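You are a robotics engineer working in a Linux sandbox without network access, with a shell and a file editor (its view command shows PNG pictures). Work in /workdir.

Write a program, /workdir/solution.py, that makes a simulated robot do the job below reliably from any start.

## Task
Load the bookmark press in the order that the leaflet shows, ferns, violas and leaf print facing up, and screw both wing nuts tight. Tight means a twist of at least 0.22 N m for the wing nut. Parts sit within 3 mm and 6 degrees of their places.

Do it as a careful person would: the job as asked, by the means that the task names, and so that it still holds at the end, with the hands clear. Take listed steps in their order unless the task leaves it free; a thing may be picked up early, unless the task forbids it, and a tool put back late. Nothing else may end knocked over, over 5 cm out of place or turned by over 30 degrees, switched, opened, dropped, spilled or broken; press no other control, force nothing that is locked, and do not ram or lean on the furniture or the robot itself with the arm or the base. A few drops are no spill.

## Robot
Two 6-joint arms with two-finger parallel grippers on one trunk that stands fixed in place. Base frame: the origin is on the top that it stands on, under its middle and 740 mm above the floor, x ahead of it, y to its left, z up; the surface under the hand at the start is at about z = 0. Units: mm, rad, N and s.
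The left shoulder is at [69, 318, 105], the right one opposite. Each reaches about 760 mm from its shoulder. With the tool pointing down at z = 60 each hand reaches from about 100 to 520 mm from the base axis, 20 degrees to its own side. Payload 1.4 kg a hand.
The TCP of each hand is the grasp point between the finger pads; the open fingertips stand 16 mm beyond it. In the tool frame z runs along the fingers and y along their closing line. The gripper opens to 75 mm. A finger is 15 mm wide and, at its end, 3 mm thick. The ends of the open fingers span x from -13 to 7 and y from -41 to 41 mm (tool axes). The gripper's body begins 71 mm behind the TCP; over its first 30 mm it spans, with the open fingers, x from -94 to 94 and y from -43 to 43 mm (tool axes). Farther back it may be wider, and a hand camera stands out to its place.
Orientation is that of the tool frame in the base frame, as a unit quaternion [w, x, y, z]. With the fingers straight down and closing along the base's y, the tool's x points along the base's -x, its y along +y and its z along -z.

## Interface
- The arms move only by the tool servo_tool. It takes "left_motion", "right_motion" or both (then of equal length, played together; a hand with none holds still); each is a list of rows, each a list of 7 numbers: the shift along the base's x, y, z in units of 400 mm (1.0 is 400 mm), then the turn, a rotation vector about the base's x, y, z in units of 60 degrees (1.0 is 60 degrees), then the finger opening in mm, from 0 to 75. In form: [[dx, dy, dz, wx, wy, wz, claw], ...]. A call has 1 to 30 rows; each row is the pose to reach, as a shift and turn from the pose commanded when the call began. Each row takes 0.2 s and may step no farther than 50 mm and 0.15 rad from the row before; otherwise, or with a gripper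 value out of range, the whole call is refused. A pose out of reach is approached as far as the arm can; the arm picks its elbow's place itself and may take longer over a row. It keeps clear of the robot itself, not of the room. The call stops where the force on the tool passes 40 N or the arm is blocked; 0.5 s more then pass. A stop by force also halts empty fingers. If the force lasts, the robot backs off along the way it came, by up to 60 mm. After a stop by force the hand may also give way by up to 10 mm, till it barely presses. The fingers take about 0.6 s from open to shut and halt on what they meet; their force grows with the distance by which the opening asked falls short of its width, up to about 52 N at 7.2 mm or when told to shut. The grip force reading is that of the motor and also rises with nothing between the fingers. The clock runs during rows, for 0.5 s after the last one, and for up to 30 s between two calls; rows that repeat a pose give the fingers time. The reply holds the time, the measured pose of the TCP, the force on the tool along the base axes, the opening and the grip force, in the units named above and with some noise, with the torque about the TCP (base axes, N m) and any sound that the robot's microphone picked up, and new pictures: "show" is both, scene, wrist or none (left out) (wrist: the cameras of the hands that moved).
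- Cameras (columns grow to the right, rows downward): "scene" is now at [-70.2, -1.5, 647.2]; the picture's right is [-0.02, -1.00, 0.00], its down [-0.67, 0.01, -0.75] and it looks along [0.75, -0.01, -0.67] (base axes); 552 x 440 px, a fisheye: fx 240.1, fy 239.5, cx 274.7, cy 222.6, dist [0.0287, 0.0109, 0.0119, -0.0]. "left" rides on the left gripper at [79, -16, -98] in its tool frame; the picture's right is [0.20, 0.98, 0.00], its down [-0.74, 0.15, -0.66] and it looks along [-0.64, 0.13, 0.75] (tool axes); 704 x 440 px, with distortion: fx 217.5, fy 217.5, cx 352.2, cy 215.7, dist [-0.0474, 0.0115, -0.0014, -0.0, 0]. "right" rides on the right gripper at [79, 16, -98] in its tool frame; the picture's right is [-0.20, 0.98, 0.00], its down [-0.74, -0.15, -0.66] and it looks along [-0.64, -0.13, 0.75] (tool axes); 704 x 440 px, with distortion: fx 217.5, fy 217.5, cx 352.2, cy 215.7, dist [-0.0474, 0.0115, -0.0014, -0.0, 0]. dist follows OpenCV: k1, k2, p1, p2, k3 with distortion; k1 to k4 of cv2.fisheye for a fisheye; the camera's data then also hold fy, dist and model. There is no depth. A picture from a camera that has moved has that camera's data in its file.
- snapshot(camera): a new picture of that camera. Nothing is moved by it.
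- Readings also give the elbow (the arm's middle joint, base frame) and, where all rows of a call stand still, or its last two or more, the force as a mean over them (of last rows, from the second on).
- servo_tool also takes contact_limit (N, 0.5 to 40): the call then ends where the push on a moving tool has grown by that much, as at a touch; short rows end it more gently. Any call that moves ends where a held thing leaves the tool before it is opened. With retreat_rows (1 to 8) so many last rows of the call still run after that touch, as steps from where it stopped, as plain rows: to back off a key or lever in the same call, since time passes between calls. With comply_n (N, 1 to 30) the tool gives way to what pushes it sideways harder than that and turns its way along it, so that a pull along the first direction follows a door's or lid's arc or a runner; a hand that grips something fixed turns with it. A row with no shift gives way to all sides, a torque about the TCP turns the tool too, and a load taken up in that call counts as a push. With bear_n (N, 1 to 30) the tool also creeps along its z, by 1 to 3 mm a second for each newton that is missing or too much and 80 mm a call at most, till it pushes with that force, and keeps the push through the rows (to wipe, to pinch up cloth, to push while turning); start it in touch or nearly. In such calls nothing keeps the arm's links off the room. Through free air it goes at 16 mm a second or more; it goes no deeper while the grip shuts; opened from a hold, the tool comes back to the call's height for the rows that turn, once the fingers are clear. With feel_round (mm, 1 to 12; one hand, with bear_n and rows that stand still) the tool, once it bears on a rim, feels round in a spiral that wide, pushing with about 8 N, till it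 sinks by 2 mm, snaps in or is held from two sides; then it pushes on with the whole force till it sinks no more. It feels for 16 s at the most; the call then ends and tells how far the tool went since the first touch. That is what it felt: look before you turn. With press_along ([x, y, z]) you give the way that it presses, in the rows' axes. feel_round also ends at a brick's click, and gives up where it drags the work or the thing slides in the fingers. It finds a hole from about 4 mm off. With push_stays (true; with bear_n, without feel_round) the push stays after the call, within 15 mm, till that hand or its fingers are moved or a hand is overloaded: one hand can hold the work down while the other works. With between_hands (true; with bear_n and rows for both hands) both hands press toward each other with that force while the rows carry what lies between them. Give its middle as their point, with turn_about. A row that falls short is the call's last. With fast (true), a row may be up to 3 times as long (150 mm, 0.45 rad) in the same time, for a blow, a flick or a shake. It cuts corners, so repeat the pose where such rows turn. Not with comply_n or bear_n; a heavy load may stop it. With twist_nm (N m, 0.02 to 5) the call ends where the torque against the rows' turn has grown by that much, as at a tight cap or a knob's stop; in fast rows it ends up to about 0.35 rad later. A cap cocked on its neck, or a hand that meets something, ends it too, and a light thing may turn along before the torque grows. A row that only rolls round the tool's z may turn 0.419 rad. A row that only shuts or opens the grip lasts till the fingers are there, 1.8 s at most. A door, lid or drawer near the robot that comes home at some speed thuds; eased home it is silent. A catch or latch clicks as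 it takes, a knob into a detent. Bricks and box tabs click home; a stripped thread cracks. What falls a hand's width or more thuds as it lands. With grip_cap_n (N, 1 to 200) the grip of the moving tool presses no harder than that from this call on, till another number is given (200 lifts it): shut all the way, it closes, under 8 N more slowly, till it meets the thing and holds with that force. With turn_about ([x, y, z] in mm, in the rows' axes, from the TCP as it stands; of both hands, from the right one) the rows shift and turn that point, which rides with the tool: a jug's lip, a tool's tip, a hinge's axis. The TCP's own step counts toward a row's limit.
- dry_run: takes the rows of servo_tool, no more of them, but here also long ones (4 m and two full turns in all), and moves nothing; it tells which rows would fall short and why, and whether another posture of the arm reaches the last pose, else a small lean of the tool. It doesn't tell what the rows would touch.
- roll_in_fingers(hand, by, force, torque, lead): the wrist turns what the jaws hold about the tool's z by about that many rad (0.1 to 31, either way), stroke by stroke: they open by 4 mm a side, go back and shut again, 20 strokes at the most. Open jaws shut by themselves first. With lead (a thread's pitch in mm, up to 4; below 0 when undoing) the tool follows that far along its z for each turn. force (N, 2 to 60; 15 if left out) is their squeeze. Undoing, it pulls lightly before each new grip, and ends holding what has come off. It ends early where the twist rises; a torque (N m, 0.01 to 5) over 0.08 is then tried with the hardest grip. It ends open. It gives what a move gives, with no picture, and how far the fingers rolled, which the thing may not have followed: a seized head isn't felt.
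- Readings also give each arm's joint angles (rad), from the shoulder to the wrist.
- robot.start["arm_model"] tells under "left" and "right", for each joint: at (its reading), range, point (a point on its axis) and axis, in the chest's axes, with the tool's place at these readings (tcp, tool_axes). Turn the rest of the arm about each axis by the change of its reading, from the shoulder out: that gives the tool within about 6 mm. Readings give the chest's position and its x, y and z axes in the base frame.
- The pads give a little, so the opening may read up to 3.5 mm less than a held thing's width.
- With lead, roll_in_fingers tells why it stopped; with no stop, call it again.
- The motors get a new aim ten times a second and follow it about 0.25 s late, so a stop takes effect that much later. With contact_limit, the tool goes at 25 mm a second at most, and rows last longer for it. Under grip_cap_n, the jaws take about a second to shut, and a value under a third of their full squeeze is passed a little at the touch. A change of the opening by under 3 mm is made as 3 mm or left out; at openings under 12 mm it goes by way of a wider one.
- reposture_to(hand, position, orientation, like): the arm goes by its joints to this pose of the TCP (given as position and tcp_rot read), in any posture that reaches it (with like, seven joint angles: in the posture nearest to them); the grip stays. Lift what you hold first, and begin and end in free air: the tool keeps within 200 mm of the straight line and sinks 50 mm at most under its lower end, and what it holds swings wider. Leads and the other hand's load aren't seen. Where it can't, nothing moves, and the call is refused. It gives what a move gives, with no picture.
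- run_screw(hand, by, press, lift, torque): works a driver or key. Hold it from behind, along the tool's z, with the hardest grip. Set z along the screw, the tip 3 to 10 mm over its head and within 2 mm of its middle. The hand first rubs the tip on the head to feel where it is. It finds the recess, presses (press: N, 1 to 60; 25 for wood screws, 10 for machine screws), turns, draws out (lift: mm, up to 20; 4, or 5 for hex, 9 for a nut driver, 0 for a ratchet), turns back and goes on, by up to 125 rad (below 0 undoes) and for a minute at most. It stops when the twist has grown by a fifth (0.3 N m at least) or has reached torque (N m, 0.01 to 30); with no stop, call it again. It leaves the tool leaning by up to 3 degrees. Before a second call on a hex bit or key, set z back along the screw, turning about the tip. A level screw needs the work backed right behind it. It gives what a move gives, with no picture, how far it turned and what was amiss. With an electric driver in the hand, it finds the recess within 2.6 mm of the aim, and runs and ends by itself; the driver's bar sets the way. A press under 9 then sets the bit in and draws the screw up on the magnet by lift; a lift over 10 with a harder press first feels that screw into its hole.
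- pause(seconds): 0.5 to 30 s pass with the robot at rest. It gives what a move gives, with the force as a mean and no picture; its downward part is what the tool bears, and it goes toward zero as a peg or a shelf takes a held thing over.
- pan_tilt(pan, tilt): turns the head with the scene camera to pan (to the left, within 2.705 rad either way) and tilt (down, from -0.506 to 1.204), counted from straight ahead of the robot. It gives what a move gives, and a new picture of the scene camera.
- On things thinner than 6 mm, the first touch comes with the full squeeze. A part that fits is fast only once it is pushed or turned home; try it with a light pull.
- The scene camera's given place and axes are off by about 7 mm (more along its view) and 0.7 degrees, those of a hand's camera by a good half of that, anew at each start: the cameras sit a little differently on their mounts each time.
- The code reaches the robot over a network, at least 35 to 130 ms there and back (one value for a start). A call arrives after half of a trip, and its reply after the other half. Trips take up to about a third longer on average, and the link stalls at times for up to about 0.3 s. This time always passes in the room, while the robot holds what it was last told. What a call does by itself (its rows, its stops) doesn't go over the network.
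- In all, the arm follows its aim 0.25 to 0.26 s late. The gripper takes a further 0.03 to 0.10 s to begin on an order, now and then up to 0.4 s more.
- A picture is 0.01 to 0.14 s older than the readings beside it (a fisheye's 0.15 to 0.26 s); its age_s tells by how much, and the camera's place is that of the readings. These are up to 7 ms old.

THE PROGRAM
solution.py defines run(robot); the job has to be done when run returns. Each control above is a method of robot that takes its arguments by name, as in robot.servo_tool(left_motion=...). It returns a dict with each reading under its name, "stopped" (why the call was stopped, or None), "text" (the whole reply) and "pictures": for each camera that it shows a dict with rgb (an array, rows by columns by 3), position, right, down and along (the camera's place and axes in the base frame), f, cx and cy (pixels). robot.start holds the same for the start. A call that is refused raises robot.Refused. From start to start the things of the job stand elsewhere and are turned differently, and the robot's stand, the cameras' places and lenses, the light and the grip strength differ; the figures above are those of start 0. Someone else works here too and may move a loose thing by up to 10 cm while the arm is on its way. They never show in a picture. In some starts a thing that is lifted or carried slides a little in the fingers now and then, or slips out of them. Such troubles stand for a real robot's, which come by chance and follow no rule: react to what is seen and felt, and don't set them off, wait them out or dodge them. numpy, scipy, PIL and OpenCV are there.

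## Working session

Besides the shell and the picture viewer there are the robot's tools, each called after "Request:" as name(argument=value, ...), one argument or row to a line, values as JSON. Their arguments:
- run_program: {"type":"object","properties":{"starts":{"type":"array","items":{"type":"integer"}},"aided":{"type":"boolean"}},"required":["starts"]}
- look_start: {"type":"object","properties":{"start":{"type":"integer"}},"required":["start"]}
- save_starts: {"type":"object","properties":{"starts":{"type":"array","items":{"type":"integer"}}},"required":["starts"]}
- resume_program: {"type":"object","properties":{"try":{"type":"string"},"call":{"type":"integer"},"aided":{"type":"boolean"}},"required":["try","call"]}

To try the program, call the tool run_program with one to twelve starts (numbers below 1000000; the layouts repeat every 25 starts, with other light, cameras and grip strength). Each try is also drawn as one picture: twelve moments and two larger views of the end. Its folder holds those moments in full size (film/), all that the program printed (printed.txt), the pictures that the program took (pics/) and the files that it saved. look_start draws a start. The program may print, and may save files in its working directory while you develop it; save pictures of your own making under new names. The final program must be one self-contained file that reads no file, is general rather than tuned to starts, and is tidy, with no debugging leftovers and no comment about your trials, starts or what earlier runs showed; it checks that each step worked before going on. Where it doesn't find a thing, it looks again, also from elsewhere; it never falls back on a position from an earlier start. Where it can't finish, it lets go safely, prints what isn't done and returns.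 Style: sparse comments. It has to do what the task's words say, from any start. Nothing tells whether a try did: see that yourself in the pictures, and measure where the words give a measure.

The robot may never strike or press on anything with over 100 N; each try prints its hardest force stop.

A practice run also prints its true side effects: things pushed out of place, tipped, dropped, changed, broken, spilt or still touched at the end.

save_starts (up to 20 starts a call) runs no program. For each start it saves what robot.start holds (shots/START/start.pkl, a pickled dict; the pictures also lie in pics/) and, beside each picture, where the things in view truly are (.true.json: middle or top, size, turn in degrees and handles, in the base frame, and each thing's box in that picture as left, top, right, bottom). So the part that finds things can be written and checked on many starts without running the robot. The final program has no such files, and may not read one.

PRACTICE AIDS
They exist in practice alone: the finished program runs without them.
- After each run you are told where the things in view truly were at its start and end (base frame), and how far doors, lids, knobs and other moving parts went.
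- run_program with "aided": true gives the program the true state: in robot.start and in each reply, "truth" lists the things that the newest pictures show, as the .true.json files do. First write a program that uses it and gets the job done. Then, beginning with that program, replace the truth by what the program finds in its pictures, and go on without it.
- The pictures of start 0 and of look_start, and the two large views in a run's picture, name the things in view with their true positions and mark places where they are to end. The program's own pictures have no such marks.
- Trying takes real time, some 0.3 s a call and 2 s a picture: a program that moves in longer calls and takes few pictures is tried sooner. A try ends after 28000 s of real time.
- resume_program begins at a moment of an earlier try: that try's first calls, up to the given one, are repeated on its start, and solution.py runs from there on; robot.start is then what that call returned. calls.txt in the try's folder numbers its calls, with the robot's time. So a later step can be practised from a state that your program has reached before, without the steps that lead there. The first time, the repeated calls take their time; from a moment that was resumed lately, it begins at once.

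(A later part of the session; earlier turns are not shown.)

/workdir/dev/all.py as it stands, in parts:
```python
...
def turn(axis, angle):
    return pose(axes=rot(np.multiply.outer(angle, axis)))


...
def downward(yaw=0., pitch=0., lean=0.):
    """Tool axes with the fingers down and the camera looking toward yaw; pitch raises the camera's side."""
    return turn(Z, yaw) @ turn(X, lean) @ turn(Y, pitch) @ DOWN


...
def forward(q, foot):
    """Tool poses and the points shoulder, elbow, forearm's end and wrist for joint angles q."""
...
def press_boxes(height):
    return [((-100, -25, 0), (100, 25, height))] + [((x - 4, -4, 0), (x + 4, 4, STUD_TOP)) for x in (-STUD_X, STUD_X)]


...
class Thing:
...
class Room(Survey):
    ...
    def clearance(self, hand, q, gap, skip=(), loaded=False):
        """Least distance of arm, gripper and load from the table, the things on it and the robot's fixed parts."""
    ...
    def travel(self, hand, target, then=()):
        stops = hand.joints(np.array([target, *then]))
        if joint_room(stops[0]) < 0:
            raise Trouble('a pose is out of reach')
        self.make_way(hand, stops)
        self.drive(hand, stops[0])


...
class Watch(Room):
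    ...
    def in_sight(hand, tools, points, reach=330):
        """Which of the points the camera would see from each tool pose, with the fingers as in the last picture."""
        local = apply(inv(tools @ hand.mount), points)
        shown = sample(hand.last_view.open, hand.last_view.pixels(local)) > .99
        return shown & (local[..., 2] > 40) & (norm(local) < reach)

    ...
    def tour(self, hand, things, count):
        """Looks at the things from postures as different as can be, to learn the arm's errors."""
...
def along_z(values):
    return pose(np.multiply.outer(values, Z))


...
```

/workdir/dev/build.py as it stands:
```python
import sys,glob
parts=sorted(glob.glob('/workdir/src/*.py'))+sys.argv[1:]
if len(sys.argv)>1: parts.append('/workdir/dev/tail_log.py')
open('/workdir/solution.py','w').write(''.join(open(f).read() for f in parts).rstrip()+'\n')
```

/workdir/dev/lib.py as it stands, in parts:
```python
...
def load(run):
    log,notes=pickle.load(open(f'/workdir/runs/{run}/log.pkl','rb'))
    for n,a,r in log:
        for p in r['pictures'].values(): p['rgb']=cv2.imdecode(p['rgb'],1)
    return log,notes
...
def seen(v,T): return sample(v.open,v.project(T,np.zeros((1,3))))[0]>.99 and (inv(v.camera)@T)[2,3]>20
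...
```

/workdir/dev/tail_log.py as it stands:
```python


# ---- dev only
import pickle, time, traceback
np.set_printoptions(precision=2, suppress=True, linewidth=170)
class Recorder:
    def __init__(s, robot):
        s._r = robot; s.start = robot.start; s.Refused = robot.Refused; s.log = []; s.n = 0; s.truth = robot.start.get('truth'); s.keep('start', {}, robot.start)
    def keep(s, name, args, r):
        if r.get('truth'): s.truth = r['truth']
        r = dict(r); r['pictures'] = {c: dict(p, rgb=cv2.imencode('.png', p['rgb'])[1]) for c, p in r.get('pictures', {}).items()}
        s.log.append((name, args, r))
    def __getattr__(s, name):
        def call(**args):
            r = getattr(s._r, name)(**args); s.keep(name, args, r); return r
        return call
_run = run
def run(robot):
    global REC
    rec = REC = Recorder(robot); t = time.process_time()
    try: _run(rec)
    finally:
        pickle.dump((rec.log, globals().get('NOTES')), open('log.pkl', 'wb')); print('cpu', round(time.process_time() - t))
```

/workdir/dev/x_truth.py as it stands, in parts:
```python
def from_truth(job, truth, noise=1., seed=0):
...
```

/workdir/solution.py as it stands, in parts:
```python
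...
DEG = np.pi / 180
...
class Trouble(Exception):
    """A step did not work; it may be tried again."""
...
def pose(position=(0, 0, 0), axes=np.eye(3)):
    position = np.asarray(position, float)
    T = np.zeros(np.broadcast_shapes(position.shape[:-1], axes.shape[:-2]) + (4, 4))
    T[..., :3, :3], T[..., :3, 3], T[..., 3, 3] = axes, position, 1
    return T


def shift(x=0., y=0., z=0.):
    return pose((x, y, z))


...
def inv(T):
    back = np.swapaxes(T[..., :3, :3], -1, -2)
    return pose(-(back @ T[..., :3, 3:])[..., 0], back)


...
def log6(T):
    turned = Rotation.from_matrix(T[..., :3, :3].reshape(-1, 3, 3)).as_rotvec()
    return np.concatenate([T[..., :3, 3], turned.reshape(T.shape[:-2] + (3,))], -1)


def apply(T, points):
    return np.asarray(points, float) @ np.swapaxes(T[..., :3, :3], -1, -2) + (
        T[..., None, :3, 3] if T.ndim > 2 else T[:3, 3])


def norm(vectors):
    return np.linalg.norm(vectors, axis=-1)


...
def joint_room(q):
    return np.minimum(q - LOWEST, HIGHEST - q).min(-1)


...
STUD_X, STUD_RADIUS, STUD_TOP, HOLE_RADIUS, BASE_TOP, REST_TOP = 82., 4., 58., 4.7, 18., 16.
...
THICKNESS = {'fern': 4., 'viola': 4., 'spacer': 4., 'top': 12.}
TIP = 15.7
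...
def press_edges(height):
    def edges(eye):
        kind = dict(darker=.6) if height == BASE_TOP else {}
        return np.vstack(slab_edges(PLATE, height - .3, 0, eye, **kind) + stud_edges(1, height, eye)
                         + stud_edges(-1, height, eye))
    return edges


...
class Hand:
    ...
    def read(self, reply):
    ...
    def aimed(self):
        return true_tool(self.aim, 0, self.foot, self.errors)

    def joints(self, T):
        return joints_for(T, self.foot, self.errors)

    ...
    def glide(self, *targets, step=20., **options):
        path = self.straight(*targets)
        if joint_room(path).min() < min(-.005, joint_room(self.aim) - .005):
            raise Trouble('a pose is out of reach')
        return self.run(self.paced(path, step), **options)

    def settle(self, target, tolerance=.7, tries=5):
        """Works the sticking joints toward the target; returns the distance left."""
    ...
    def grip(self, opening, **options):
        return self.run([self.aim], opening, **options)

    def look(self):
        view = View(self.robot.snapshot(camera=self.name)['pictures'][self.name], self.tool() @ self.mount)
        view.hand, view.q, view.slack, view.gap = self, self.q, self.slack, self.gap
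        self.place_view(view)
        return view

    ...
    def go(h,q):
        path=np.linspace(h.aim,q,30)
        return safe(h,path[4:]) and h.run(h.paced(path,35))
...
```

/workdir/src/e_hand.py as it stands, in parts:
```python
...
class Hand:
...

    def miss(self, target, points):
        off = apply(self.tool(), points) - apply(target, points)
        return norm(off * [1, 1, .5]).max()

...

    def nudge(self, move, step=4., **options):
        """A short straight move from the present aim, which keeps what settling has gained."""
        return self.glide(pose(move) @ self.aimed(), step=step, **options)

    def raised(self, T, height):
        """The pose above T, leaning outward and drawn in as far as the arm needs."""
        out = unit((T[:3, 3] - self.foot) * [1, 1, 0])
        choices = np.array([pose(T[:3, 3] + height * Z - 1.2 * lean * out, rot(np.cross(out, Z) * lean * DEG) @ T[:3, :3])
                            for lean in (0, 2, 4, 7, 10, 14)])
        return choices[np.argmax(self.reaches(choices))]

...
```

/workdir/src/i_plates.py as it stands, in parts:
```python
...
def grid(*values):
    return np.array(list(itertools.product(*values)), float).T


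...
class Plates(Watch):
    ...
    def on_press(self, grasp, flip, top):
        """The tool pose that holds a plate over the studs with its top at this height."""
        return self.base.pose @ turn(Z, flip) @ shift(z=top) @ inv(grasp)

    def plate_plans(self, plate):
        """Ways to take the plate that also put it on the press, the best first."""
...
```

```bash
cd /workdir; python3 - <<'E'
s=open('src/i_plates.py').read().rstrip()+'\n'
s+='''
    def take_plate(self, plate):
        cost, hand, tool, flip = next(self.plate_plans(plate))
        hand.opening = 66.
        self.travel(hand, hand.raised(plate.pose @ tool, 45), [plate.pose @ tool])
        view = self.look(hand)
        say('hover', plate.kind, hand.name, view.fits[plate] and view.fits[plate].score, view.astray.get(plate))
        target = plate.pose @ tool
        hand.glide(shift(z=16) @ target, opening=63.)
        a = hand.settle(shift(z=16) @ target, 1.5)
        hand.nudge(-16 * Z, 6.)
        b = hand.settle(target, 1.2, tries=3)
        hand.grip(0, grip_cap_n=25 if plate.kind == 'top' else 10)
        say('grip', a, b, hand.gap, hand.reply[hand.name + '_grasp_force'])
        hand.held, hand.grasp, plate.present = plate, inv(hand.tool()) @ plate.pose, False
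        hand.glide(shift(z=14) @ target, hand.raised(target, 45), step=12.)
        before = hand.grasp
        view = self.look(hand)
        say('held', view.held.score, log6(inv(before) @ hand.grasp) * D6, hand.gap)
        return hand, flip

    def view_press(self, hand, over):
        """Looks at the studs past the held thing, from close to where it is to go."""
        moves = pose(np.c_[tuple(grid((-30, 0, 30), (-70, -50, -35, 35, 50, 70), (12, 25)))])
        tools = self.base.pose @ moves @ inv(self.base.pose) @ over
        q = hand.joints(tools)
        marks = apply(self.base.pose, [(x, 0, z) for x in (-STUD_X, STUD_X) for z in (self.height + 3, STUD_TOP)]
                      + [(x, y, self.height) for x in (-100, -40, 40, 100) for y in (-25, 25)])
        merit = self.in_sight(hand, tools, marks) @ np.r_[[2] * 4, [1] * 8] - norm(moves[:, :3, 3]) / 30
        merit -= 99 * ((joint_room(q) < .02) | (self.clearance(hand, q, hand.gap, loaded=True) < 8))
        self.travel(hand, tools[np.argmax(merit)], [over])
        return self.look(hand)

    def put_plate(self, hand, flip):
        plate, thick = hand.held, THICKNESS[hand.held.kind]
        before, was = hand.grasp, self.base.pose
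        view = self.view_press(hand, self.on_press(hand.grasp, flip, STUD_TOP + thick + 3))
        say('press', view.fits[self.base].score, view.fits[self.base].share, view.astray.get(self.base), log6(inv(before) @ hand.grasp) * D6, log6(inv(was) @ self.base.pose) * D6)
        holes = apply(hand.grasp, [(-STUD_X, 0, -thick), (STUD_X, 0, -thick)])
        over = self.on_press(hand.grasp, flip, STUD_TOP + thick + 2)
        hand.glide(shift(z=10) @ over, over, step=10.)
        a = hand.miss(over, holes)
        b = hand.settle(over, .7, holes, 6)
        hand.nudge(-10 * Z, 3.)
        before = hand.grasp
        view = self.look(hand)
        at = apply(inv(self.base.pose) @ hand.tool() @ hand.grasp, [(-STUD_X, 0, -thick), (STUD_X, 0, -thick)])
        say('insert', a, b, at.ravel(), view.held.score, log6(inv(before) @ hand.grasp) * D6, hand.force)
        if at[:, 2].max() > STUD_TOP - 3:
            raise Trouble('not on the studs')
        low = apply(inv(self.base.pose) @ hand.tool(), [(x, y, TIP) for x in (-6, 6) for y in (-25, 25)])[:, 2].min()
        hand.nudge((self.height + 2.5 - min(low, at[:, 2].min())) * Z, 6.)
        hand.grip(64)
        hand.held = None
        self.height += thick
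        hand.glide(shift(z=20) @ hand.aimed(), hand.raised(hand.aimed(), 45))
        base = self.base
        base.present = False
        new = self.add(Thing('base', base.pose, [2, 2, .3, .2 * DEG, .2 * DEG, DEG]))
        new.model, new.boxes = press_edges(self.height), press_boxes(self.height)
        view = self.look(hand)
        say('after', view.fits[new].score, log6(inv(base.pose) @ new.pose) * D6)


'''
open('src/i_plates.py','w').write(s)
E
cat > dev/x_say.py <<'E'


D6 = np.array([1, 1, 1, 57.3, 57.3, 57.3]); NOTES = dict(moves=[])
def say(*a):
    f = lambda x: f'{x:.2f}' if isinstance(x, (float, np.floating)) else '[' + ' '.join(f'{v:.1f}' for v in x.ravel()) + ']' if isinstance(x, np.ndarray) else str(x)
    print(f'#{len(REC.log) - 1}', *map(f, a))
_hand_run = Hand.run
def _logged_run(s, path, *a, **k):
    q0, a0 = s.q.copy(), s.aim.copy(); r = _hand_run(s, path, *a, **k); NOTES['moves'].append((s.name, q0, a0, np.array(path), s.q.copy(), r, bool(s.held))); return r
Hand.run = _logged_run
E
cat > dev/e4.py <<'E'
def run(robot):
    J = Plates([Hand(robot, n) for n in ('left', 'right')]); seen = {}
    def gather():
        for t in REC.truth:
            if not any(k[0] == t['name'] and norm(np.subtract(k[1], t['centre'])) < 15 for k in seen): seen[(t['name'], tuple(t['centre']))] = t
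    gather(); robot.pan_tilt(pan=0., tilt=1.2); gather(); from_truth(J, list(seen.values()))
    used = {next(J.plate_plans(p))[1] for p in J.all('fern', 'viola', 'top', 'spacer')}
    for h in J.hands:
        if h in used: J.tour(h, [t for t in J.all('base', 'fern', 'viola', 'spacer', 'top', 'board') if norm(t.pose[:2, 3] - h.foot[:2]) < 520], 7)
    for kind in ('fern', 'spacer', 'viola', 'spacer', 'top'):
        J.put_plate(*J.take_plate(J.all(kind)[0]))
E
python3 dev/build.py dev/x_truth.py dev/x_say.py dev/e4.py; python3 -m pyflakes solution.py 2>/dev/null | head
```

```text
(no output)
```

Request:
run_program(
  starts=[2],
  aided=true,
)

```text
start 2: the program crashed; ended at 92 s after 51 calls; force stops 0; side effects: yd flute is still touched; picture: runs/008_start2/film.png
truly, at the start (base frame, mm): bookmark press base middle [189.0, -216.0, 29.0], turned 103.0 degrees; fern blotter middle [245.0, 45.0, 18.0], turned 3.0 degrees; corrugated spacer middle [305.0, -417.0, 18.0], turned 32.0 degrees; viola blotter middle [248.0, -34.0, 18.0], turned 3.0 degrees; corrugated spacer middle [241.0, 125.0, 18.0], turned 3.0 degrees; press top board middle [348.0, -485.0, 22.0], turned 32.0 degrees; wide washer middle [316.0, -207.0, 19.0], turned -74.0 degrees; wide washer middle [328.0, -249.0, 19.0], turned -74.0 degrees; wing nut middle [447.0, -134.0, 9.0], turned -113.0 degrees; wing nut middle [459.0, -214.0, 9.0], turned -142.0 degrees; wing nut board middle [322.0, -228.0, 10.0], turned -74.0 degrees; press board rest middle [326.0, -451.0, 8.0], turned -58.0 degrees; leaflet middle [613.0, -171.0, 133.0], turned -90.0 degrees; yard pothos middle [687.0, 405.0, 87.0], turned -95.0 degrees; blotter rest middle [245.0, 45.0, 8.0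], turned -87.0 degrees
truly, at the end (base frame, mm): bookmark press base middle [189.0, -216.0, 29.0], turned 103.0 degrees; fern blotter middle [189.0, -216.0, 20.0], turned 103.0 degrees; corrugated spacer middle [191.0, -214.0, 60.0], turned 103.0 degrees; viola blotter middle [248.0, -34.0, 18.0], turned 3.0 degrees; corrugated spacer middle [241.0, 125.0, 18.0], turned 3.0 degrees; press top board middle [348.0, -485.0, 22.0], turned 32.0 degrees; wide washer middle [316.0, -207.0, 19.0], turned -74.0 degrees; wide washer middle [328.0, -249.0, 19.0], turned -74.0 degrees; wing nut middle [447.0, -134.0, 9.0], turned -113.0 degrees; wing nut middle [459.0, -214.0, 9.0], turned -142.0 degrees; wing nut board middle [322.0, -228.0, 10.0], turned -74.0 degrees; press board rest middle [326.0, -451.0, 8.0], turned -58.0 degrees; blotter rest middle [245.0, 45.0, 8.0], turned -87.0 degrees; yard pothos middle [687.0, 405.0, 87.0], turned -95.0 degrees; leaflet middle [613.0, -171.0, 133.0], turned -90.0 degrees
#18 hover fern right 0.82 1.92
#22 grip 1.04 0.41 49.80 9.40
#24 held 0.65 [0.4 -0.0 -0.3 -0.3 -0.2 0.3] 49.80
#26 press 0.60 0.59 1.50 [0.1 -0.2 0.2 0.9 0.3 -0.2] [0.3 1.3 -0.1 0.0 -0.0 0.0]
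#29 insert 0.63 0.63 [-81.7 0.4 51.3 82.3 0.0 51.7] 0.76 [-0.0 0.1 -0.0 -0.3 -0.1 0.0] [0.7 0.5 1.0]
#33 after 0.71 [0.5 -0.4 0.1 -0.1 -0.1 0.1]
#35 hover spacer right 0.78 0.81
#39 grip 0.65 0.70 49.60 11.10
#41 held 0.65 [0.4 0.1 0.1 0.1 0.2 0.3] 49.60
#43 press 0.69 0.61 1.34 [-0.0 0.0 0.1 0.4 -0.1 0.0] [-0.1 -0.0 -0.0 0.1 0.0 -0.0]
#51 insert 1.05 0.64 [-81.0 -2.0 57.5 83.0 -3.2 57.7] 0.75 [0.1 -0.0 -0.2 -0.4 0.2 -0.1] [-0.8 0.1 5.4]
cpu 11
Traceback (most recent call last):
  File "solution.py", line 1167, in run
    try: _run(rec)
         ~~~~^^^^^
  File "solution.py", line 1146, in run
    J.put_plate(*J.take_plate(J.all(kind)[0]))
    ~~~~~~~~~~~^^^^^^^^^^^^^^^^^^^^^^^^^^^^^^^
  File "solution.py", line 1081, in put_plate
    raise Trouble('not on the studs')
<run_path>.Trouble: not on the studs
```

```bash
cd /workdir/dev; cat > t14.py <<'E'
from lib import *
log,N=load(sys.argv[1]);np.set_printoptions(precision=1,floatmode='fixed',formatter={'float':lambda x:f'{x:6.1f}'})
for name,q0,a0,path,q1,ok,held in N['moves'][int(sys.argv[2]):]:
    print(f'{len(path):2d}',int(held),'cmd',((path[-1]-a0)*1e3).clip(-99,99),'moved',((q1-q0)*1e3).clip(-99,99),'aim-q',(path[-1]-q1)*1e3)
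E
python3 t14.py 008_start2 0
```

```text
11 0 cmd [  99.0  -31.1   99.0  -94.2  -99.0   99.0] moved [  99.0  -28.3   99.0  -89.8  -99.0   99.0] aim-q [   1.4   -2.8   -0.0   -4.4   -6.6    3.1]
23 0 cmd [ -99.0  -99.0   99.0  -39.8   99.0   99.0] moved [ -99.0  -99.0   99.0  -43.3   99.0   99.0] aim-q [  -3.0   -4.1    1.8   -0.9    2.8    7.6]
17 0 cmd [  99.0   99.0  -99.0  -99.0   99.0  -12.3] moved [  99.0   99.0  -99.0  -99.0   99.0   -1.3] aim-q [  -0.6    0.1   -0.9   -4.4    2.9   -3.4]
16 0 cmd [ -99.0  -99.0   99.0  -99.0   99.0  -99.0] moved [ -99.0  -99.0   99.0  -99.0   99.0  -99.0] aim-q [   4.5    1.9   -1.0   -0.6    6.2   -3.1]
23 0 cmd [  99.0   99.0  -99.0   99.0  -99.0  -99.0] moved [  99.0   99.0  -99.0   99.0  -99.0  -99.0] aim-q [   2.1    4.4   -2.2    0.9    0.3   -6.7]
17 0 cmd [ -99.0  -99.0   99.0  -99.0  -99.0   51.2] moved [ -99.0  -99.0   99.0  -99.0  -99.0   45.1] aim-q [  -3.9   -1.9   -0.7    1.4   -3.8   -0.6]
19 0 cmd [  99.0   86.7  -99.0  -99.0   46.7   99.0] moved [  99.0   80.1  -99.0  -99.0   41.0   99.0] aim-q [   1.2    4.7   -5.6   -4.7    1.9    2.6]
16 0 cmd [ -26.8   99.0  -99.0   99.0   -2.2   99.0] moved [ -25.5   99.0  -99.0   99.0    1.1   99.0] aim-q [  -0.1    1.4    3.8   -0.1   -1.4    1.6]
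 3 0 cmd [  -0.5   12.7   94.9  -99.0   -0.4    0.4] moved [   0.0   13.8   95.3  -99.0   -1.0    2.0] aim-q [  -0.6    0.4    3.5   -5.3   -0.8    0.1]
 4 0 cmd [   0.3   12.5   44.8  -57.3   -0.0    0.3] moved [   0.1   12.4   37.9  -54.3    0.0   -1.9] aim-q [  -0.5    0.4   10.4   -8.2   -0.8    2.2]
 1 0 cmd [  -1.7    0.0    8.3   -6.6    0.0    1.8] moved [  -0.9   -1.3   13.1  -10.8   -0.0    1.1] aim-q [  -1.2    1.7    5.6   -4.0   -0.8    2.9]
 1 0 cmd [   0.0    0.0    0.0    0.0    0.0    0.0] moved [   0.5    2.9    3.1   -3.0    0.0    1.5] aim-q [  -1.7   -1.2    2.5   -1.0   -0.8    1.4]
 6 1 cmd [   1.0  -25.8  -99.0   99.0    0.0   -2.5] moved [  -1.0  -20.1  -99.0   99.0    1.0   -1.0] aim-q [   0.2   -6.9   -8.7    5.3   -1.8   -0.1]
16 1 cmd [ -99.0  -99.0   99.0  -99.0    4.5  -99.0] moved [ -99.0  -99.0   99.0  -99.0    2.0  -99.0] aim-q [  -0.5   -9.0    5.9   -0.0    0.7   -1.3]
10 1 cmd [  99.0  -99.0   99.0    2.0    1.5   99.0] moved [  99.0  -99.0   99.0    2.3    0.0   99.0] aim-q [  -1.8   -2.4    2.2   -0.4    2.2   -1.5]
 5 1 cmd [   0.3    7.6   35.6  -43.3    0.0    0.3] moved [  -3.1    7.9   30.4  -36.3   -0.0    0.9] aim-q [   1.7   -2.6    7.4   -7.4    2.2   -2.0]
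 6 1 cmd [   0.9   31.0   89.0  -99.0    0.0    0.9] moved [   2.5   30.8   91.4  -99.0   -0.0    0.5] aim-q [   0.1   -2.4    5.0   -2.5    2.2   -1.6]
 1 1 cmd [   0.0    0.0    0.0    0.0    0.0    0.0] moved [  -2.2    1.5   -0.4    0.8    0.0   -2.2] aim-q [   2.2   -3.9    5.4   -3.3    2.2    0.5]
 4 0 cmd [  -1.5  -43.8  -99.0   99.0   -0.0   -1.5] moved [  -0.5  -43.8  -99.0   99.0    0.0   -0.5] aim-q [   1.3   -4.0   -5.6    7.0    2.2   -0.4]
12 0 cmd [ -99.0   99.0  -99.0  -88.6    2.3   99.0] moved [ -99.0   99.0  -99.0  -88.5    7.0   99.0] aim-q [  -3.6   14.2  -19.8    6.9   -2.4    2.2]
 3 0 cmd [  -0.4   29.5   85.9  -99.0   -0.6   -0.5] moved [   1.7   42.4   58.7  -99.0    2.0    6.7] aim-q [  -5.7    1.3    7.4   -7.2   -5.0   -5.0]
 1 0 cmd [  -4.6    1.0    6.0   -5.8   -4.0   -4.0] moved [  -5.5   -0.9   10.4  -11.5   -5.0   -4.5] aim-q [  -4.8    3.1    3.0   -1.5   -4.0   -4.6]
 4 0 cmd [  -0.1   22.5   41.9  -64.5   -0.0   -0.1] moved [  -3.6   20.6   44.7  -67.4    0.0   -4.6] aim-q [  -1.3    5.0    0.2    1.3   -4.0   -0.0]
 1 0 cmd [   0.0    0.0    0.0    0.0    0.0    0.0] moved [  -0.6    7.6   -2.2    2.6   -2.0   -0.6] aim-q [  -0.6   -2.5    2.4   -1.3   -2.1    0.6]
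 6 1 cmd [   4.9  -53.5  -99.0   99.0    4.0    4.3] moved [   2.1  -46.1  -99.0   99.0   -0.0    2.1] aim-q [   2.2   -9.9   -6.1    6.7    2.0    2.8]
12 1 cmd [  99.0  -99.0   99.0   43.1  -10.5  -99.0] moved [  99.0  -99.0   99.0   50.9   -7.0  -99.0] aim-q [   1.9   -1.8    6.3   -1.2   -1.5   -4.6]
10 1 cmd [  99.0  -99.0   99.0   10.7    4.6   99.0] moved [  99.0  -99.0   99.0   14.2   -0.0   99.0] aim-q [   7.1   -3.7    4.4   -4.7    3.1    7.3]
 1 1 cmd [   7.1   -2.9    3.5   -3.8    2.5    5.8] moved [  13.2   -7.1    5.7   -6.6    3.0    9.2] aim-q [   0.9    0.5    2.2   -1.8    2.6    3.9]
 1 1 cmd [  -4.1    2.7   -2.4    2.6    0.0   -3.9] moved [  -2.5    2.4    1.1    2.5   -0.0   -1.5] aim-q [  -0.7    0.9   -1.3   -1.7    2.6    1.5]
 1 1 cmd [  -3.5    0.9   -2.0    0.0    0.0    0.0] moved [  -1.1   -0.2    0.1    0.1   -0.0    0.9] aim-q [  -3.1    2.0   -3.4   -1.8    2.6    0.6]
 1 1 cmd [  -3.4    1.0   -2.1    0.0    0.0   -1.4] moved [  -3.5   -0.4   -0.2    0.5    0.0   -2.5] aim-q [  -3.0    3.4   -5.3   -2.3    2.5    1.7]
 1 1 cmd [   0.0    1.3   -1.9   -1.0    0.0    1.0] moved [  -0.2    4.0   -1.0   -4.0    2.0    5.8] aim-q [  -2.9    0.7   -6.3    0.7    0.6   -3.2]
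 5 1 cmd [   0.3    7.8   35.5  -43.3    0.0    0.3] moved [  -3.9    2.1    4.3  -16.4   -2.0   -1.9] aim-q [   1.4    6.3   24.9  -26.2    2.5   -0.9]
```

```bash
cd /workdir; cat > dev/e5.py <<'E'
def run(robot):
    h = Hand(robot, 'right'); out = NOTES['out'] = []
    for spot in ((200, -220, 110), (400, -200, 100), (330, -330, 110)):
        T = pose(spot) @ downward(.6)
        for rep in range(2):
            h.glide(shift(20, 20, 20) @ T); h.glide(T)
            for k in range(10):
                out.append(('rest', h.reply['time'], h.aim.copy(), h.q.copy())); h.read(robot.pause(seconds=.5))
        for step, n in ((.5, 16), (2., 8)):
            h.glide(shift(z=15) @ T, T)
            for k in range(n):
                h.run([h.joints(shift(z=-step * (k + 1)) @ T)], rest=0); out.append((f'step{step}', h.reply['time'], h.aim.copy(), h.q.copy()))
        for step in (.5, 1., 3., 6.):
            for rep in range(4):
                h.glide(shift(z=15) @ T, T); h.run([h.aim], rest=3); q0 = h.q.copy()
                h.run(list(h.joints(along_z(-np.arange(step, 6.01, step)) @ T)), rest=0); out.append((f'go{step}', h.reply['time'], h.aim.copy(), h.q.copy(), q0, h.joints(T)))
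E
python3 dev/build.py dev/x_say.py dev/e5.py
```

```text
(no output)
```

Request:
run_program(
  starts=[2],
  aided=true,
)

```text
start 2: the program ran to its end; ended at 367 s after 294 calls; force stops 0; side effects: none; picture: runs/009_start2/film.png
truly, at the start (base frame, mm): bookmark press base middle [189.0, -216.0, 29.0], turned 103.0 degrees; fern blotter middle [245.0, 45.0, 18.0], turned 3.0 degrees; corrugated spacer middle [305.0, -417.0, 18.0], turned 32.0 degrees; viola blotter middle [248.0, -34.0, 18.0], turned 3.0 degrees; corrugated spacer middle [241.0, 125.0, 18.0], turned 3.0 degrees; press top board middle [348.0, -485.0, 22.0], turned 32.0 degrees; wide washer middle [316.0, -207.0, 19.0], turned -74.0 degrees; wide washer middle [328.0, -249.0, 19.0], turned -74.0 degrees; wing nut middle [447.0, -134.0, 9.0], turned -113.0 degrees; wing nut middle [459.0, -214.0, 9.0], turned -142.0 degrees; wing nut board middle [322.0, -228.0, 10.0], turned -74.0 degrees; press board rest middle [326.0, -451.0, 8.0], turned -58.0 degrees; leaflet middle [613.0, -171.0, 133.0], turned -90.0 degrees; yard pothos middle [687.0, 405.0, 87.0], turned -95.0 degrees; blotter rest middle [245.0, 45.0, 8.0], turned -87.0 degrees
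truly, at the end (base frame, mm): bookmark press base middle [189.0, -216.0, 29.0], turned 103.0 degrees; fern blotter middle [245.0, 45.0, 18.0], turned 3.0 degrees; corrugated spacer middle [305.0, -417.0, 18.0], turned 32.0 degrees; viola blotter middle [248.0, -34.0, 18.0], turned 3.0 degrees; corrugated spacer middle [241.0, 125.0, 18.0], turned 3.0 degrees; press top board middle [348.0, -485.0, 22.0], turned 32.0 degrees; wide washer middle [316.0, -207.0, 19.0], turned -74.0 degrees; wide washer middle [328.0, -249.0, 19.0], turned -74.0 degrees; wing nut middle [447.0, -134.0, 9.0], turned -113.0 degrees; wing nut middle [459.0, -214.0, 9.0], turned -142.0 degrees; wing nut board middle [322.0, -228.0, 10.0], turned -74.0 degrees; press board rest middle [326.0, -451.0, 8.0], turned -58.0 degrees; yard pothos middle [687.0, 405.0, 87.0], turned -95.0 degrees; blotter rest middle [245.0, 45.0, 8.0], turned -87.0 degrees; leaflet middle [613.0, -171.0, 133.0], turned -90.0 degrees
cpu 1
```

```bash
cd /workdir/dev; cat > t15.py <<'E'
from lib import *
log,N=load(sys.argv[1]);np.set_printoptions(formatter={'float':lambda x:f'{x:5.1f}'});ft=np.array([60,-300,105.])
P=lambda q:forward(q,ft)[0][:3,3]
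for i,o in enumerate(N['out']):
    if i>=120 and not o[0].startswith('go') or 60<=i<80: continue
    print(o[0],f'{o[1]:.1f}',(o[2]-o[3])*1e3,P(o[3])-P(o[2]),*([P(o[4])-P(o[5])] if len(o)>4 else []))
E
python3 t15.py 009_start2
```

```text
rest 4.6 [ -1.5  -5.9   4.5  -6.6   3.8  -7.5] [ -1.0   0.8   0.4]
rest 5.7 [ -1.5  -5.9   4.5  -6.6   3.8  -7.5] [ -1.0   0.8   0.4]
rest 6.8 [ -1.5  -5.9   4.5  -6.6   3.8  -7.5] [ -1.0   0.8   0.4]
rest 7.9 [ -1.5  -5.9   4.5  -6.6   3.8  -7.5] [ -1.0   0.8   0.4]
rest 9.0 [ -1.5  -5.9   4.5  -6.6   3.8  -7.5] [ -1.0   0.8   0.4]
rest 10.1 [ -1.5  -5.9   4.5  -6.6   3.8  -7.5] [ -1.0   0.8   0.4]
rest 11.1 [ -1.5  -5.9   4.5  -6.6   3.8  -7.5] [ -1.0   0.8   0.4]
rest 12.2 [ -1.5  -5.9   4.5  -6.6   3.8  -7.5] [ -1.0   0.8   0.4]
rest 13.3 [ -1.5  -5.9   4.5  -6.6   3.8  -7.5] [ -1.0   0.8   0.4]
rest 14.4 [ -1.5  -5.9   4.5  -6.6   3.8  -7.5] [ -1.0   0.8   0.4]
rest 18.3 [ -6.6  -3.3   4.8  -3.6   3.8  -9.6] [ -0.8   2.0   0.7]
rest 19.4 [ -6.6  -3.3   4.8  -3.6   3.8  -9.6] [ -0.8   2.0   0.7]
rest 20.4 [ -6.6  -3.3   4.8  -3.6   3.8  -9.6] [ -0.8   2.0   0.7]
rest 21.6 [ -6.6  -3.3   4.8  -3.6   3.8  -9.6] [ -0.8   2.0   0.7]
rest 22.6 [ -6.6  -3.3   4.8  -3.6   3.8  -9.6] [ -0.8   2.0   0.7]
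rest 23.7 [ -6.6  -3.3   4.8  -3.6   3.8  -9.6] [ -0.8   2.0   0.7]
rest 24.8 [ -6.6  -3.3   4.8  -3.6   3.8  -9.6] [ -0.8   2.0   0.7]
rest 25.9 [ -6.6  -3.3   4.8  -3.6   3.8  -9.6] [ -0.8   2.0   0.7]
rest 27.0 [ -6.6  -3.3   4.8  -3.6   3.8  -9.6] [ -0.8   2.0   0.7]
rest 28.1 [ -6.6  -3.3   4.8  -3.6   3.8  -9.6] [ -0.8   2.0   0.7]
step0.5 31.4 [ -0.2  -2.4   7.7  -7.4   3.8  -4.2] [ -0.3   0.8   1.6]
step0.5 32.2 [ -1.4  -1.2   2.1  -3.0   3.8  -4.4] [ -0.7   0.8   0.4]
step0.5 33.0 [ -1.4  -1.1   4.0  -5.0   3.8  -4.4] [ -0.7   0.8   0.9]
step0.5 33.8 [ -0.2  -0.5   5.5  -5.1   3.8  -4.2] [ -0.3   0.8   1.3]
step0.5 34.5 [ -1.9  -2.4   2.6  -4.3   3.8  -4.9] [ -0.9   0.8   0.4]
step0.5 35.4 [ -1.9  -2.3   4.5  -6.3   3.8  -4.9] [ -0.9   0.8   0.9]
step0.5 36.1 [ -2.7  -1.1   5.9  -4.9   3.8  -5.7] [ -0.4   1.3   1.3]
step0.5 36.9 [  0.1  -0.7   7.6  -7.0   3.8  -3.9] [ -0.2   0.8   1.8]
step0.5 37.7 [ -4.1  -1.6   6.1  -5.6   3.8  -5.1] [ -0.6   1.4   1.3]
step0.5 38.5 [ -1.0  -2.0   8.4  -7.5   3.8  -4.0] [ -0.2   1.0   1.8]
step0.5 39.3 [ -1.1  -1.3   5.7  -6.5   3.8  -4.1] [ -0.6   0.8   1.3]
step0.5 40.1 [ -0.1  -0.7   7.2  -6.6   3.8  -3.1] [ -0.2   0.8   1.7]
step0.5 40.9 [ -0.1  -0.5   9.1  -8.6   3.8  -3.1] [ -0.2   0.8   2.2]
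step0.5 41.7 [ -0.7   0.4   4.8  -3.3   3.8  -3.7] [ -0.1   1.0   1.2]
step0.5 42.5 [ -0.3   0.8   6.5  -5.3   3.8  -3.3] [ -0.1   0.9   1.7]
step0.5 43.3 [ -1.1  -0.8   3.9  -4.2   3.8  -3.1] [ -0.5   0.8   0.9]
step2.0 45.5 [ -0.3   0.9   2.5  -3.4   3.8  -3.3] [ -0.6   0.6   0.8]
step2.0 46.3 [  0.3   0.4   5.0  -4.5   3.8  -2.7] [ -0.2   0.7   1.3]
step2.0 47.1 [  0.6   1.0   3.3  -1.4   3.8  -2.4] [  0.1   0.8   0.9]
step2.0 47.9 [ -1.3   1.0   4.1  -4.3   3.8  -4.3] [ -0.5   0.9   1.2]
step2.0 48.7 [ -2.3   3.2   4.9  -7.2   3.8  -4.3] [ -1.0   0.8   1.8]
step2.0 49.5 [ -0.9   1.5   6.6  -7.2   3.8  -3.9] [ -0.5   0.8   1.9]
step2.0 50.3 [  0.2   0.8   2.6  -0.6   3.8  -2.8] [  0.1   0.9   0.7]
step2.0 51.1 [ -0.6   4.2   4.7  -5.0   3.8  -3.6] [ -0.4   0.8   1.8]
go0.5 57.0 [ -3.1  -1.8   3.2  -4.4   3.8  -4.1] [ -0.9   1.0   0.6] [  0.7   1.3   0.8]
go0.5 62.8 [ -0.6  -1.4   7.1  -4.8   3.8  -3.6] [  0.1   1.1   1.5] [  0.1   1.1   0.9]
go0.5 68.6 [  0.6  -1.4   5.4  -6.1   3.8  -2.4] [ -0.4   0.5   1.2] [  0.6   1.2   2.0]
go0.5 74.4 [  0.1  -1.3   6.8  -5.7   3.8  -4.9] [ -0.1   0.9   1.5] [ -0.0   1.0   2.3]
go1.0 79.0 [ -1.3  -1.3   6.2  -4.0   3.8  -4.3] [  0.0   1.2   1.3] [ -0.9   0.5   0.9]
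go1.0 83.7 [  0.2  -1.0   6.4  -4.5   3.8  -2.8] [  0.1   0.9   1.4] [  0.4   0.9   1.6]
go1.0 88.3 [ -2.2   0.6   5.5  -6.2   3.8  -5.2] [ -0.7   1.0   1.5] [ -0.0   1.1   1.7]
go1.0 92.8 [  1.4   1.3   5.7  -5.1   3.8  -3.6] [ -0.1   0.6   1.6] [ -0.1   0.5   0.6]
go3.0 96.6 [ -2.7   0.4   2.7  -4.1   3.8  -3.7] [ -0.9   0.9   0.8] [ -0.9   1.0   1.1]
go3.0 100.4 [ -0.7  -1.1   5.3  -3.3   3.8  -4.7] [  0.0   1.1   1.1] [ -0.5   1.2   0.8]
go3.0 104.2 [  1.6   0.4   3.0  -4.6   3.8  -1.4] [ -0.5   0.2   0.9] [  0.2   0.9   0.8]
go3.0 108.0 [ -1.3  -1.1   2.1  -5.0   3.8  -3.3] [ -1.1   0.5   0.5] [ -0.3   1.1   1.2]
go6.0 111.6 [ -1.3  -1.7   1.7  -4.1   3.8  -4.3] [ -1.0   0.6   0.3] [ -0.7   0.6   0.7]
go6.0 115.2 [ -0.9  -0.8  10.7  -8.9   3.8  -3.9] [  0.0   1.1   2.5] [  0.6   1.4   2.2]
go6.0 118.8 [ -0.6   0.1   7.5  -7.6   3.8  -3.6] [ -0.4   0.8   1.9] [  0.5   1.5   2.1]
go6.0 122.4 [  0.4   1.4   3.0  -1.5   3.8  -2.6] [  0.0   0.8   0.9] [ -1.1   0.1   1.1]
step0.5 154.0 [ -0.5  -4.1   3.1  -2.9   1.8  -3.5] [ -0.2   0.6  -0.6]
step0.5 154.8 [ -0.6  -3.7   4.4  -4.7   1.8  -3.6] [ -0.3   0.6  -0.1]
step0.5 155.6 [ -0.9  -4.8   2.7  -5.8   1.8  -3.9] [ -1.0   0.5  -0.8]
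step0.5 156.4 [ -1.3  -5.2   5.7  -8.4   1.8  -2.3] [ -0.9   0.6  -0.2]
step0.5 157.2 [  0.0  -2.1   1.3  -1.1   1.8  -3.0] [ -0.1   0.4  -0.4]
step0.5 158.0 [ -0.8  -2.8   3.2  -3.4   1.8  -3.8] [ -0.3   0.7  -0.1]
step0.5 158.8 [ -4.8  -2.9   3.9  -3.0   1.8  -5.8] [ -0.5   2.2  -0.0]
step0.5 159.6 [ -1.6  -2.8   6.3  -5.4   1.8  -2.6] [ -0.1   1.0   0.6]
step0.5 160.4 [ -0.8  -2.4   0.2  -1.7   1.8  -3.8] [ -0.6   0.6  -0.7]
step0.5 161.2 [ -0.8  -2.4   2.2  -3.6   1.8  -3.8] [ -0.6   0.6  -0.2]
step0.5 161.9 [ -1.0  -2.2   4.2  -3.9   1.8  -4.0] [ -0.2   0.8   0.3]
step0.5 162.7 [ -1.0  -2.2   6.1  -5.8   1.8  -4.0] [ -0.2   0.8   0.8]
step0.5 163.5 [ -0.8  -3.8   3.4  -3.5   1.8  -3.8] [ -0.3   0.7  -0.4]
step0.5 164.3 [ -0.8  -3.7   5.3  -5.5   1.8  -3.8] [ -0.3   0.7   0.1]
step0.5 165.1 [ -0.6  -2.9   5.1  -4.2   1.8  -3.6] [ -0.0   0.7   0.3]
step0.5 165.9 [ -0.4  -1.8  -2.7   0.6   1.8  -3.4] [ -0.7   0.4  -1.2]
step2.0 168.1 [  0.0  -1.8   6.2  -7.3   1.8  -3.0] [ -0.4   0.3   1.0]
step2.0 168.9 [ -0.5  -0.2   3.7  -2.4   1.8  -3.5] [  0.1   0.7   0.8]
step2.0 169.7 [ -0.5  -0.9   5.9  -5.9   1.8  -3.5] [ -0.2   0.6   1.2]
step2.0 170.5 [  0.6  -1.1   5.1  -4.9   1.8  -2.4] [ -0.0   0.2   0.9]
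step2.0 171.3 [ -0.0  -1.2   5.7  -7.4   1.8  -3.0] [ -0.5   0.3   1.1]
step2.0 172.1 [ -2.4   1.6   3.6  -3.0   1.8  -3.4] [ -0.2   1.3   1.4]
step2.0 172.9 [ -0.6  -0.2   5.0  -5.6   1.8  -3.6] [ -0.4   0.6   1.2]
step2.0 173.7 [ -0.9   1.2   4.2  -5.3   1.8  -3.9] [ -0.5   0.7   1.5]
go0.5 179.7 [ -0.4  -1.8   3.8  -6.9   1.8  -3.4] [ -0.9   0.3   0.5] [ -0.0   0.7   1.1]
go0.5 185.4 [  0.4  -0.3   7.5  -8.1   1.8  -2.6] [ -0.2   0.2   1.8] [  0.3   0.8   2.2]
go0.5 191.2 [ -0.6  -1.2  10.8  -7.6   1.8  -1.6] [  0.6   0.8   2.2] [  0.1   0.5   1.1]
go0.5 197.0 [  0.0  -1.4   1.5  -4.0   1.8  -3.0] [ -0.7   0.2  -0.0] [  0.2   0.3   0.5]
go1.0 201.6 [ -0.3   0.6   2.1  -1.6   1.8  -1.3] [ -0.0   0.5   0.7] [ -0.4  -0.2   0.3]
go1.0 206.3 [ -0.0  -1.0   6.9  -4.7   1.8  -1.0] [  0.4   0.5   1.3] [ -0.1   0.1   0.9]
go1.0 210.9 [ -0.5   0.0   2.9  -1.8   1.8  -1.5] [  0.1   0.6   0.7] [  0.3   0.7   0.8]
go1.0 215.5 [  0.7  -2.3   1.4  -2.0   1.8  -2.3] [ -0.2   0.1  -0.4] [  0.1   0.7   0.9]
go3.0 219.3 [ -0.9  -2.3   6.6  -2.2   1.8  -1.9] [  0.8   1.0   0.7] [  0.1   0.9  -0.0]
go3.0 223.1 [ -0.4  -1.7   8.3  -5.5   1.8  -1.4] [  0.5   0.7   1.4] [  0.1   0.9  -0.2]
go3.0 226.9 [ -0.7   0.2   3.2  -4.2   1.8  -1.7] [ -0.4   0.5   0.9] [ -0.5  -0.2  -0.6]
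go3.0 230.7 [ -0.3  -1.9   7.0  -6.0   1.8  -1.3] [  0.1   0.5   1.1] [ -0.2   0.4   0.9]
go6.0 234.3 [ -1.2  -0.8   1.2  -2.4   1.8  -2.2] [ -0.5   0.7   0.1] [ -0.5   0.6  -0.2]
go6.0 237.9 [  0.1  -1.4   9.8  -7.3   1.8  -0.9] [  0.5   0.5   1.9] [  1.2   0.4   2.5]
go6.0 241.5 [  0.8  -2.7   9.0  -9.3   1.8  -2.2] [ -0.1   0.1   1.4] [  0.3   0.4   1.2]
go6.0 245.1 [  0.5  -2.2   0.1  -2.8   1.8  -2.5] [ -0.7  -0.0  -0.6] [ -0.1   0.6  -0.2]
go0.5 301.4 [  1.1   2.8   2.7  -2.6  -2.2  -1.9] [ -0.0  -0.6   1.4] [ -0.6  -0.5   0.1]
go0.5 307.2 [  0.9   0.4   4.4  -5.9  -2.2  -0.1] [ -0.3  -0.6   1.3] [  0.0  -0.2   1.1]
go0.5 313.0 [ -1.5   0.9   4.2  -4.2  -2.2  -1.5] [  0.1   0.1   1.3] [ -0.8  -0.1   0.4]
go0.5 318.8 [ -0.8   0.3   4.4  -3.8  -2.2  -1.8] [  0.2  -0.1   1.2] [  0.1  -0.3   1.4]
go1.0 323.4 [  0.6   3.3   1.7  -2.1  -2.2  -0.4] [ -0.1  -0.5   1.3] [ -0.1   0.1   0.8]
go1.0 327.9 [  0.6   3.0  -0.8  -2.3  -2.2  -0.4] [ -0.8  -0.5   0.7] [ -0.4  -0.3   0.2]
go1.0 332.5 [  2.4   3.3   4.8  -5.3  -2.2  -0.6] [ -0.1  -1.0   2.1] [ -1.0   0.1  -0.2]
go1.0 337.1 [  1.8   4.7   2.0  -1.8  -2.2  -1.2] [ -0.0  -0.8   1.7] [  0.2  -0.4   1.4]
go3.0 340.9 [ -0.4   3.9   2.0  -5.0  -2.2  -1.4] [ -0.7  -0.2   1.6] [  0.4  -0.5   0.9]
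go3.0 344.7 [  1.5   4.8  -2.0   0.1  -2.2  -1.5] [ -0.6  -0.7   0.8] [  0.0  -0.3   0.7]
go3.0 348.5 [ -0.1   2.8   5.1  -5.0  -2.2  -1.1] [  0.1  -0.3   2.0] [ -0.3  -0.6   0.5]
go3.0 352.3 [  0.3   3.2   3.6  -5.8  -2.2  -0.7] [ -0.5  -0.4   1.8] [  0.3  -0.3   2.6]
go6.0 355.9 [  2.5   3.0   1.4  -0.5  -2.2   1.5] [  0.2  -1.1   1.1] [  0.5  -0.7   1.6]
go6.0 359.6 [  1.8   2.0   2.5  -3.6  -2.2  -1.2] [ -0.3  -0.8   1.2] [ -0.4  -0.4   0.3]
go6.0 363.2 [  1.3   5.4  -0.8  -2.7  -2.2   0.3] [ -0.9  -0.7   1.3] [  0.0  -0.4   2.0]
go6.0 366.8 [  1.8   2.4   3.7  -2.2  -2.2   0.8] [  0.4  -0.9   1.5] [  0.1  -0.6   0.9]
```

```bash
cd /workdir; python3 - <<'E'
s=open('src/e_hand.py').read()
a=s.index('    def miss(');b=s.index('    def nudge(')
s=s[:a]+'''    def creep(self, target, heights, points=((0, 25, TIP), (0, -25, TIP)), tolerance=.6, early=0):
        """Sinks through these heights over the target, steering these points of the tool onto it.

        The joints stick, and their error stays steady only while they keep moving one way.
        """
        points, steer, wanted = np.array(points, float), np.zeros(3), apply(target, points)
        middle = wanted.mean(0)
        arms = np.cross(Z, wanted - middle)
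        self.glide(shift(z=heights[0] + 6) @ target, shift(z=heights[0]) @ target, step=8., rest=0)
        for done, height in enumerate([*heights[1:], None]):
            off = (wanted - apply(self.tool(), points)) * [1, 1, 0]
            if height is None or (done >= early > 0 and norm(off).max() < tolerance):
                break
            step = np.r_[off.mean(0)[:2], (arms * off).sum() / ((arms ** 2).sum() + 1)]
            steer += step * (.7 if done < 2 else .45) * (norm(off).max() > tolerance / 2)
            steer = steer.clip((-5, -5, -.03), (5, 5, .03))
            aim = pose(middle + [*steer[:2], height]) @ turn(Z, steer[2]) @ pose(-middle) @ target
            self.run([self.joints(aim)], rest=0)
        return norm(off).max()

'''+s[b:]
s=s.replace("which keeps what settling has gained","which keeps what steering has gained")
open('src/e_hand.py','w').write(s)
s=open('src/i_plates.py').read()
s=s.replace('''        hand.glide(shift(z=16) @ target, opening=63.)
        a = hand.settle(shift(z=16) @ target, 1.5)
        hand.nudge(-16 * Z, 6.)
        b = hand.settle(target, 1.2, tries=3)
''','''        hand.opening = 63.
        a = hand.creep(target, (14, 9, 4, 1, -.7))
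        b = (hand.tool() - target)[2, 3]
''')
s=s.replace('''        over = self.on_press(hand.grasp, flip, STUD_TOP + thick + 2)
        hand.glide(shift(z=10) @ over, over, step=10.)
        a = hand.miss(over, holes)
        b = hand.settle(over, .7, holes, 6)
        hand.nudge(-10 * Z, 3.)
''','''        over = self.on_press(hand.grasp, flip, STUD_TOP + thick)
        a = hand.creep(over, (6, 4.5, 3.2, 2.2, 1.5, 1, .6, .3, 0, -.3), holes, early=3)
        b = (hand.tool() - over)[2, 3]
        hand.nudge(-(b + 6) * Z, 2.)
''')
open('src/i_plates.py','w').write(s)
E
python3 dev/build.py dev/x_truth.py dev/x_say.py dev/e4.py
```

```text
(no output)
```

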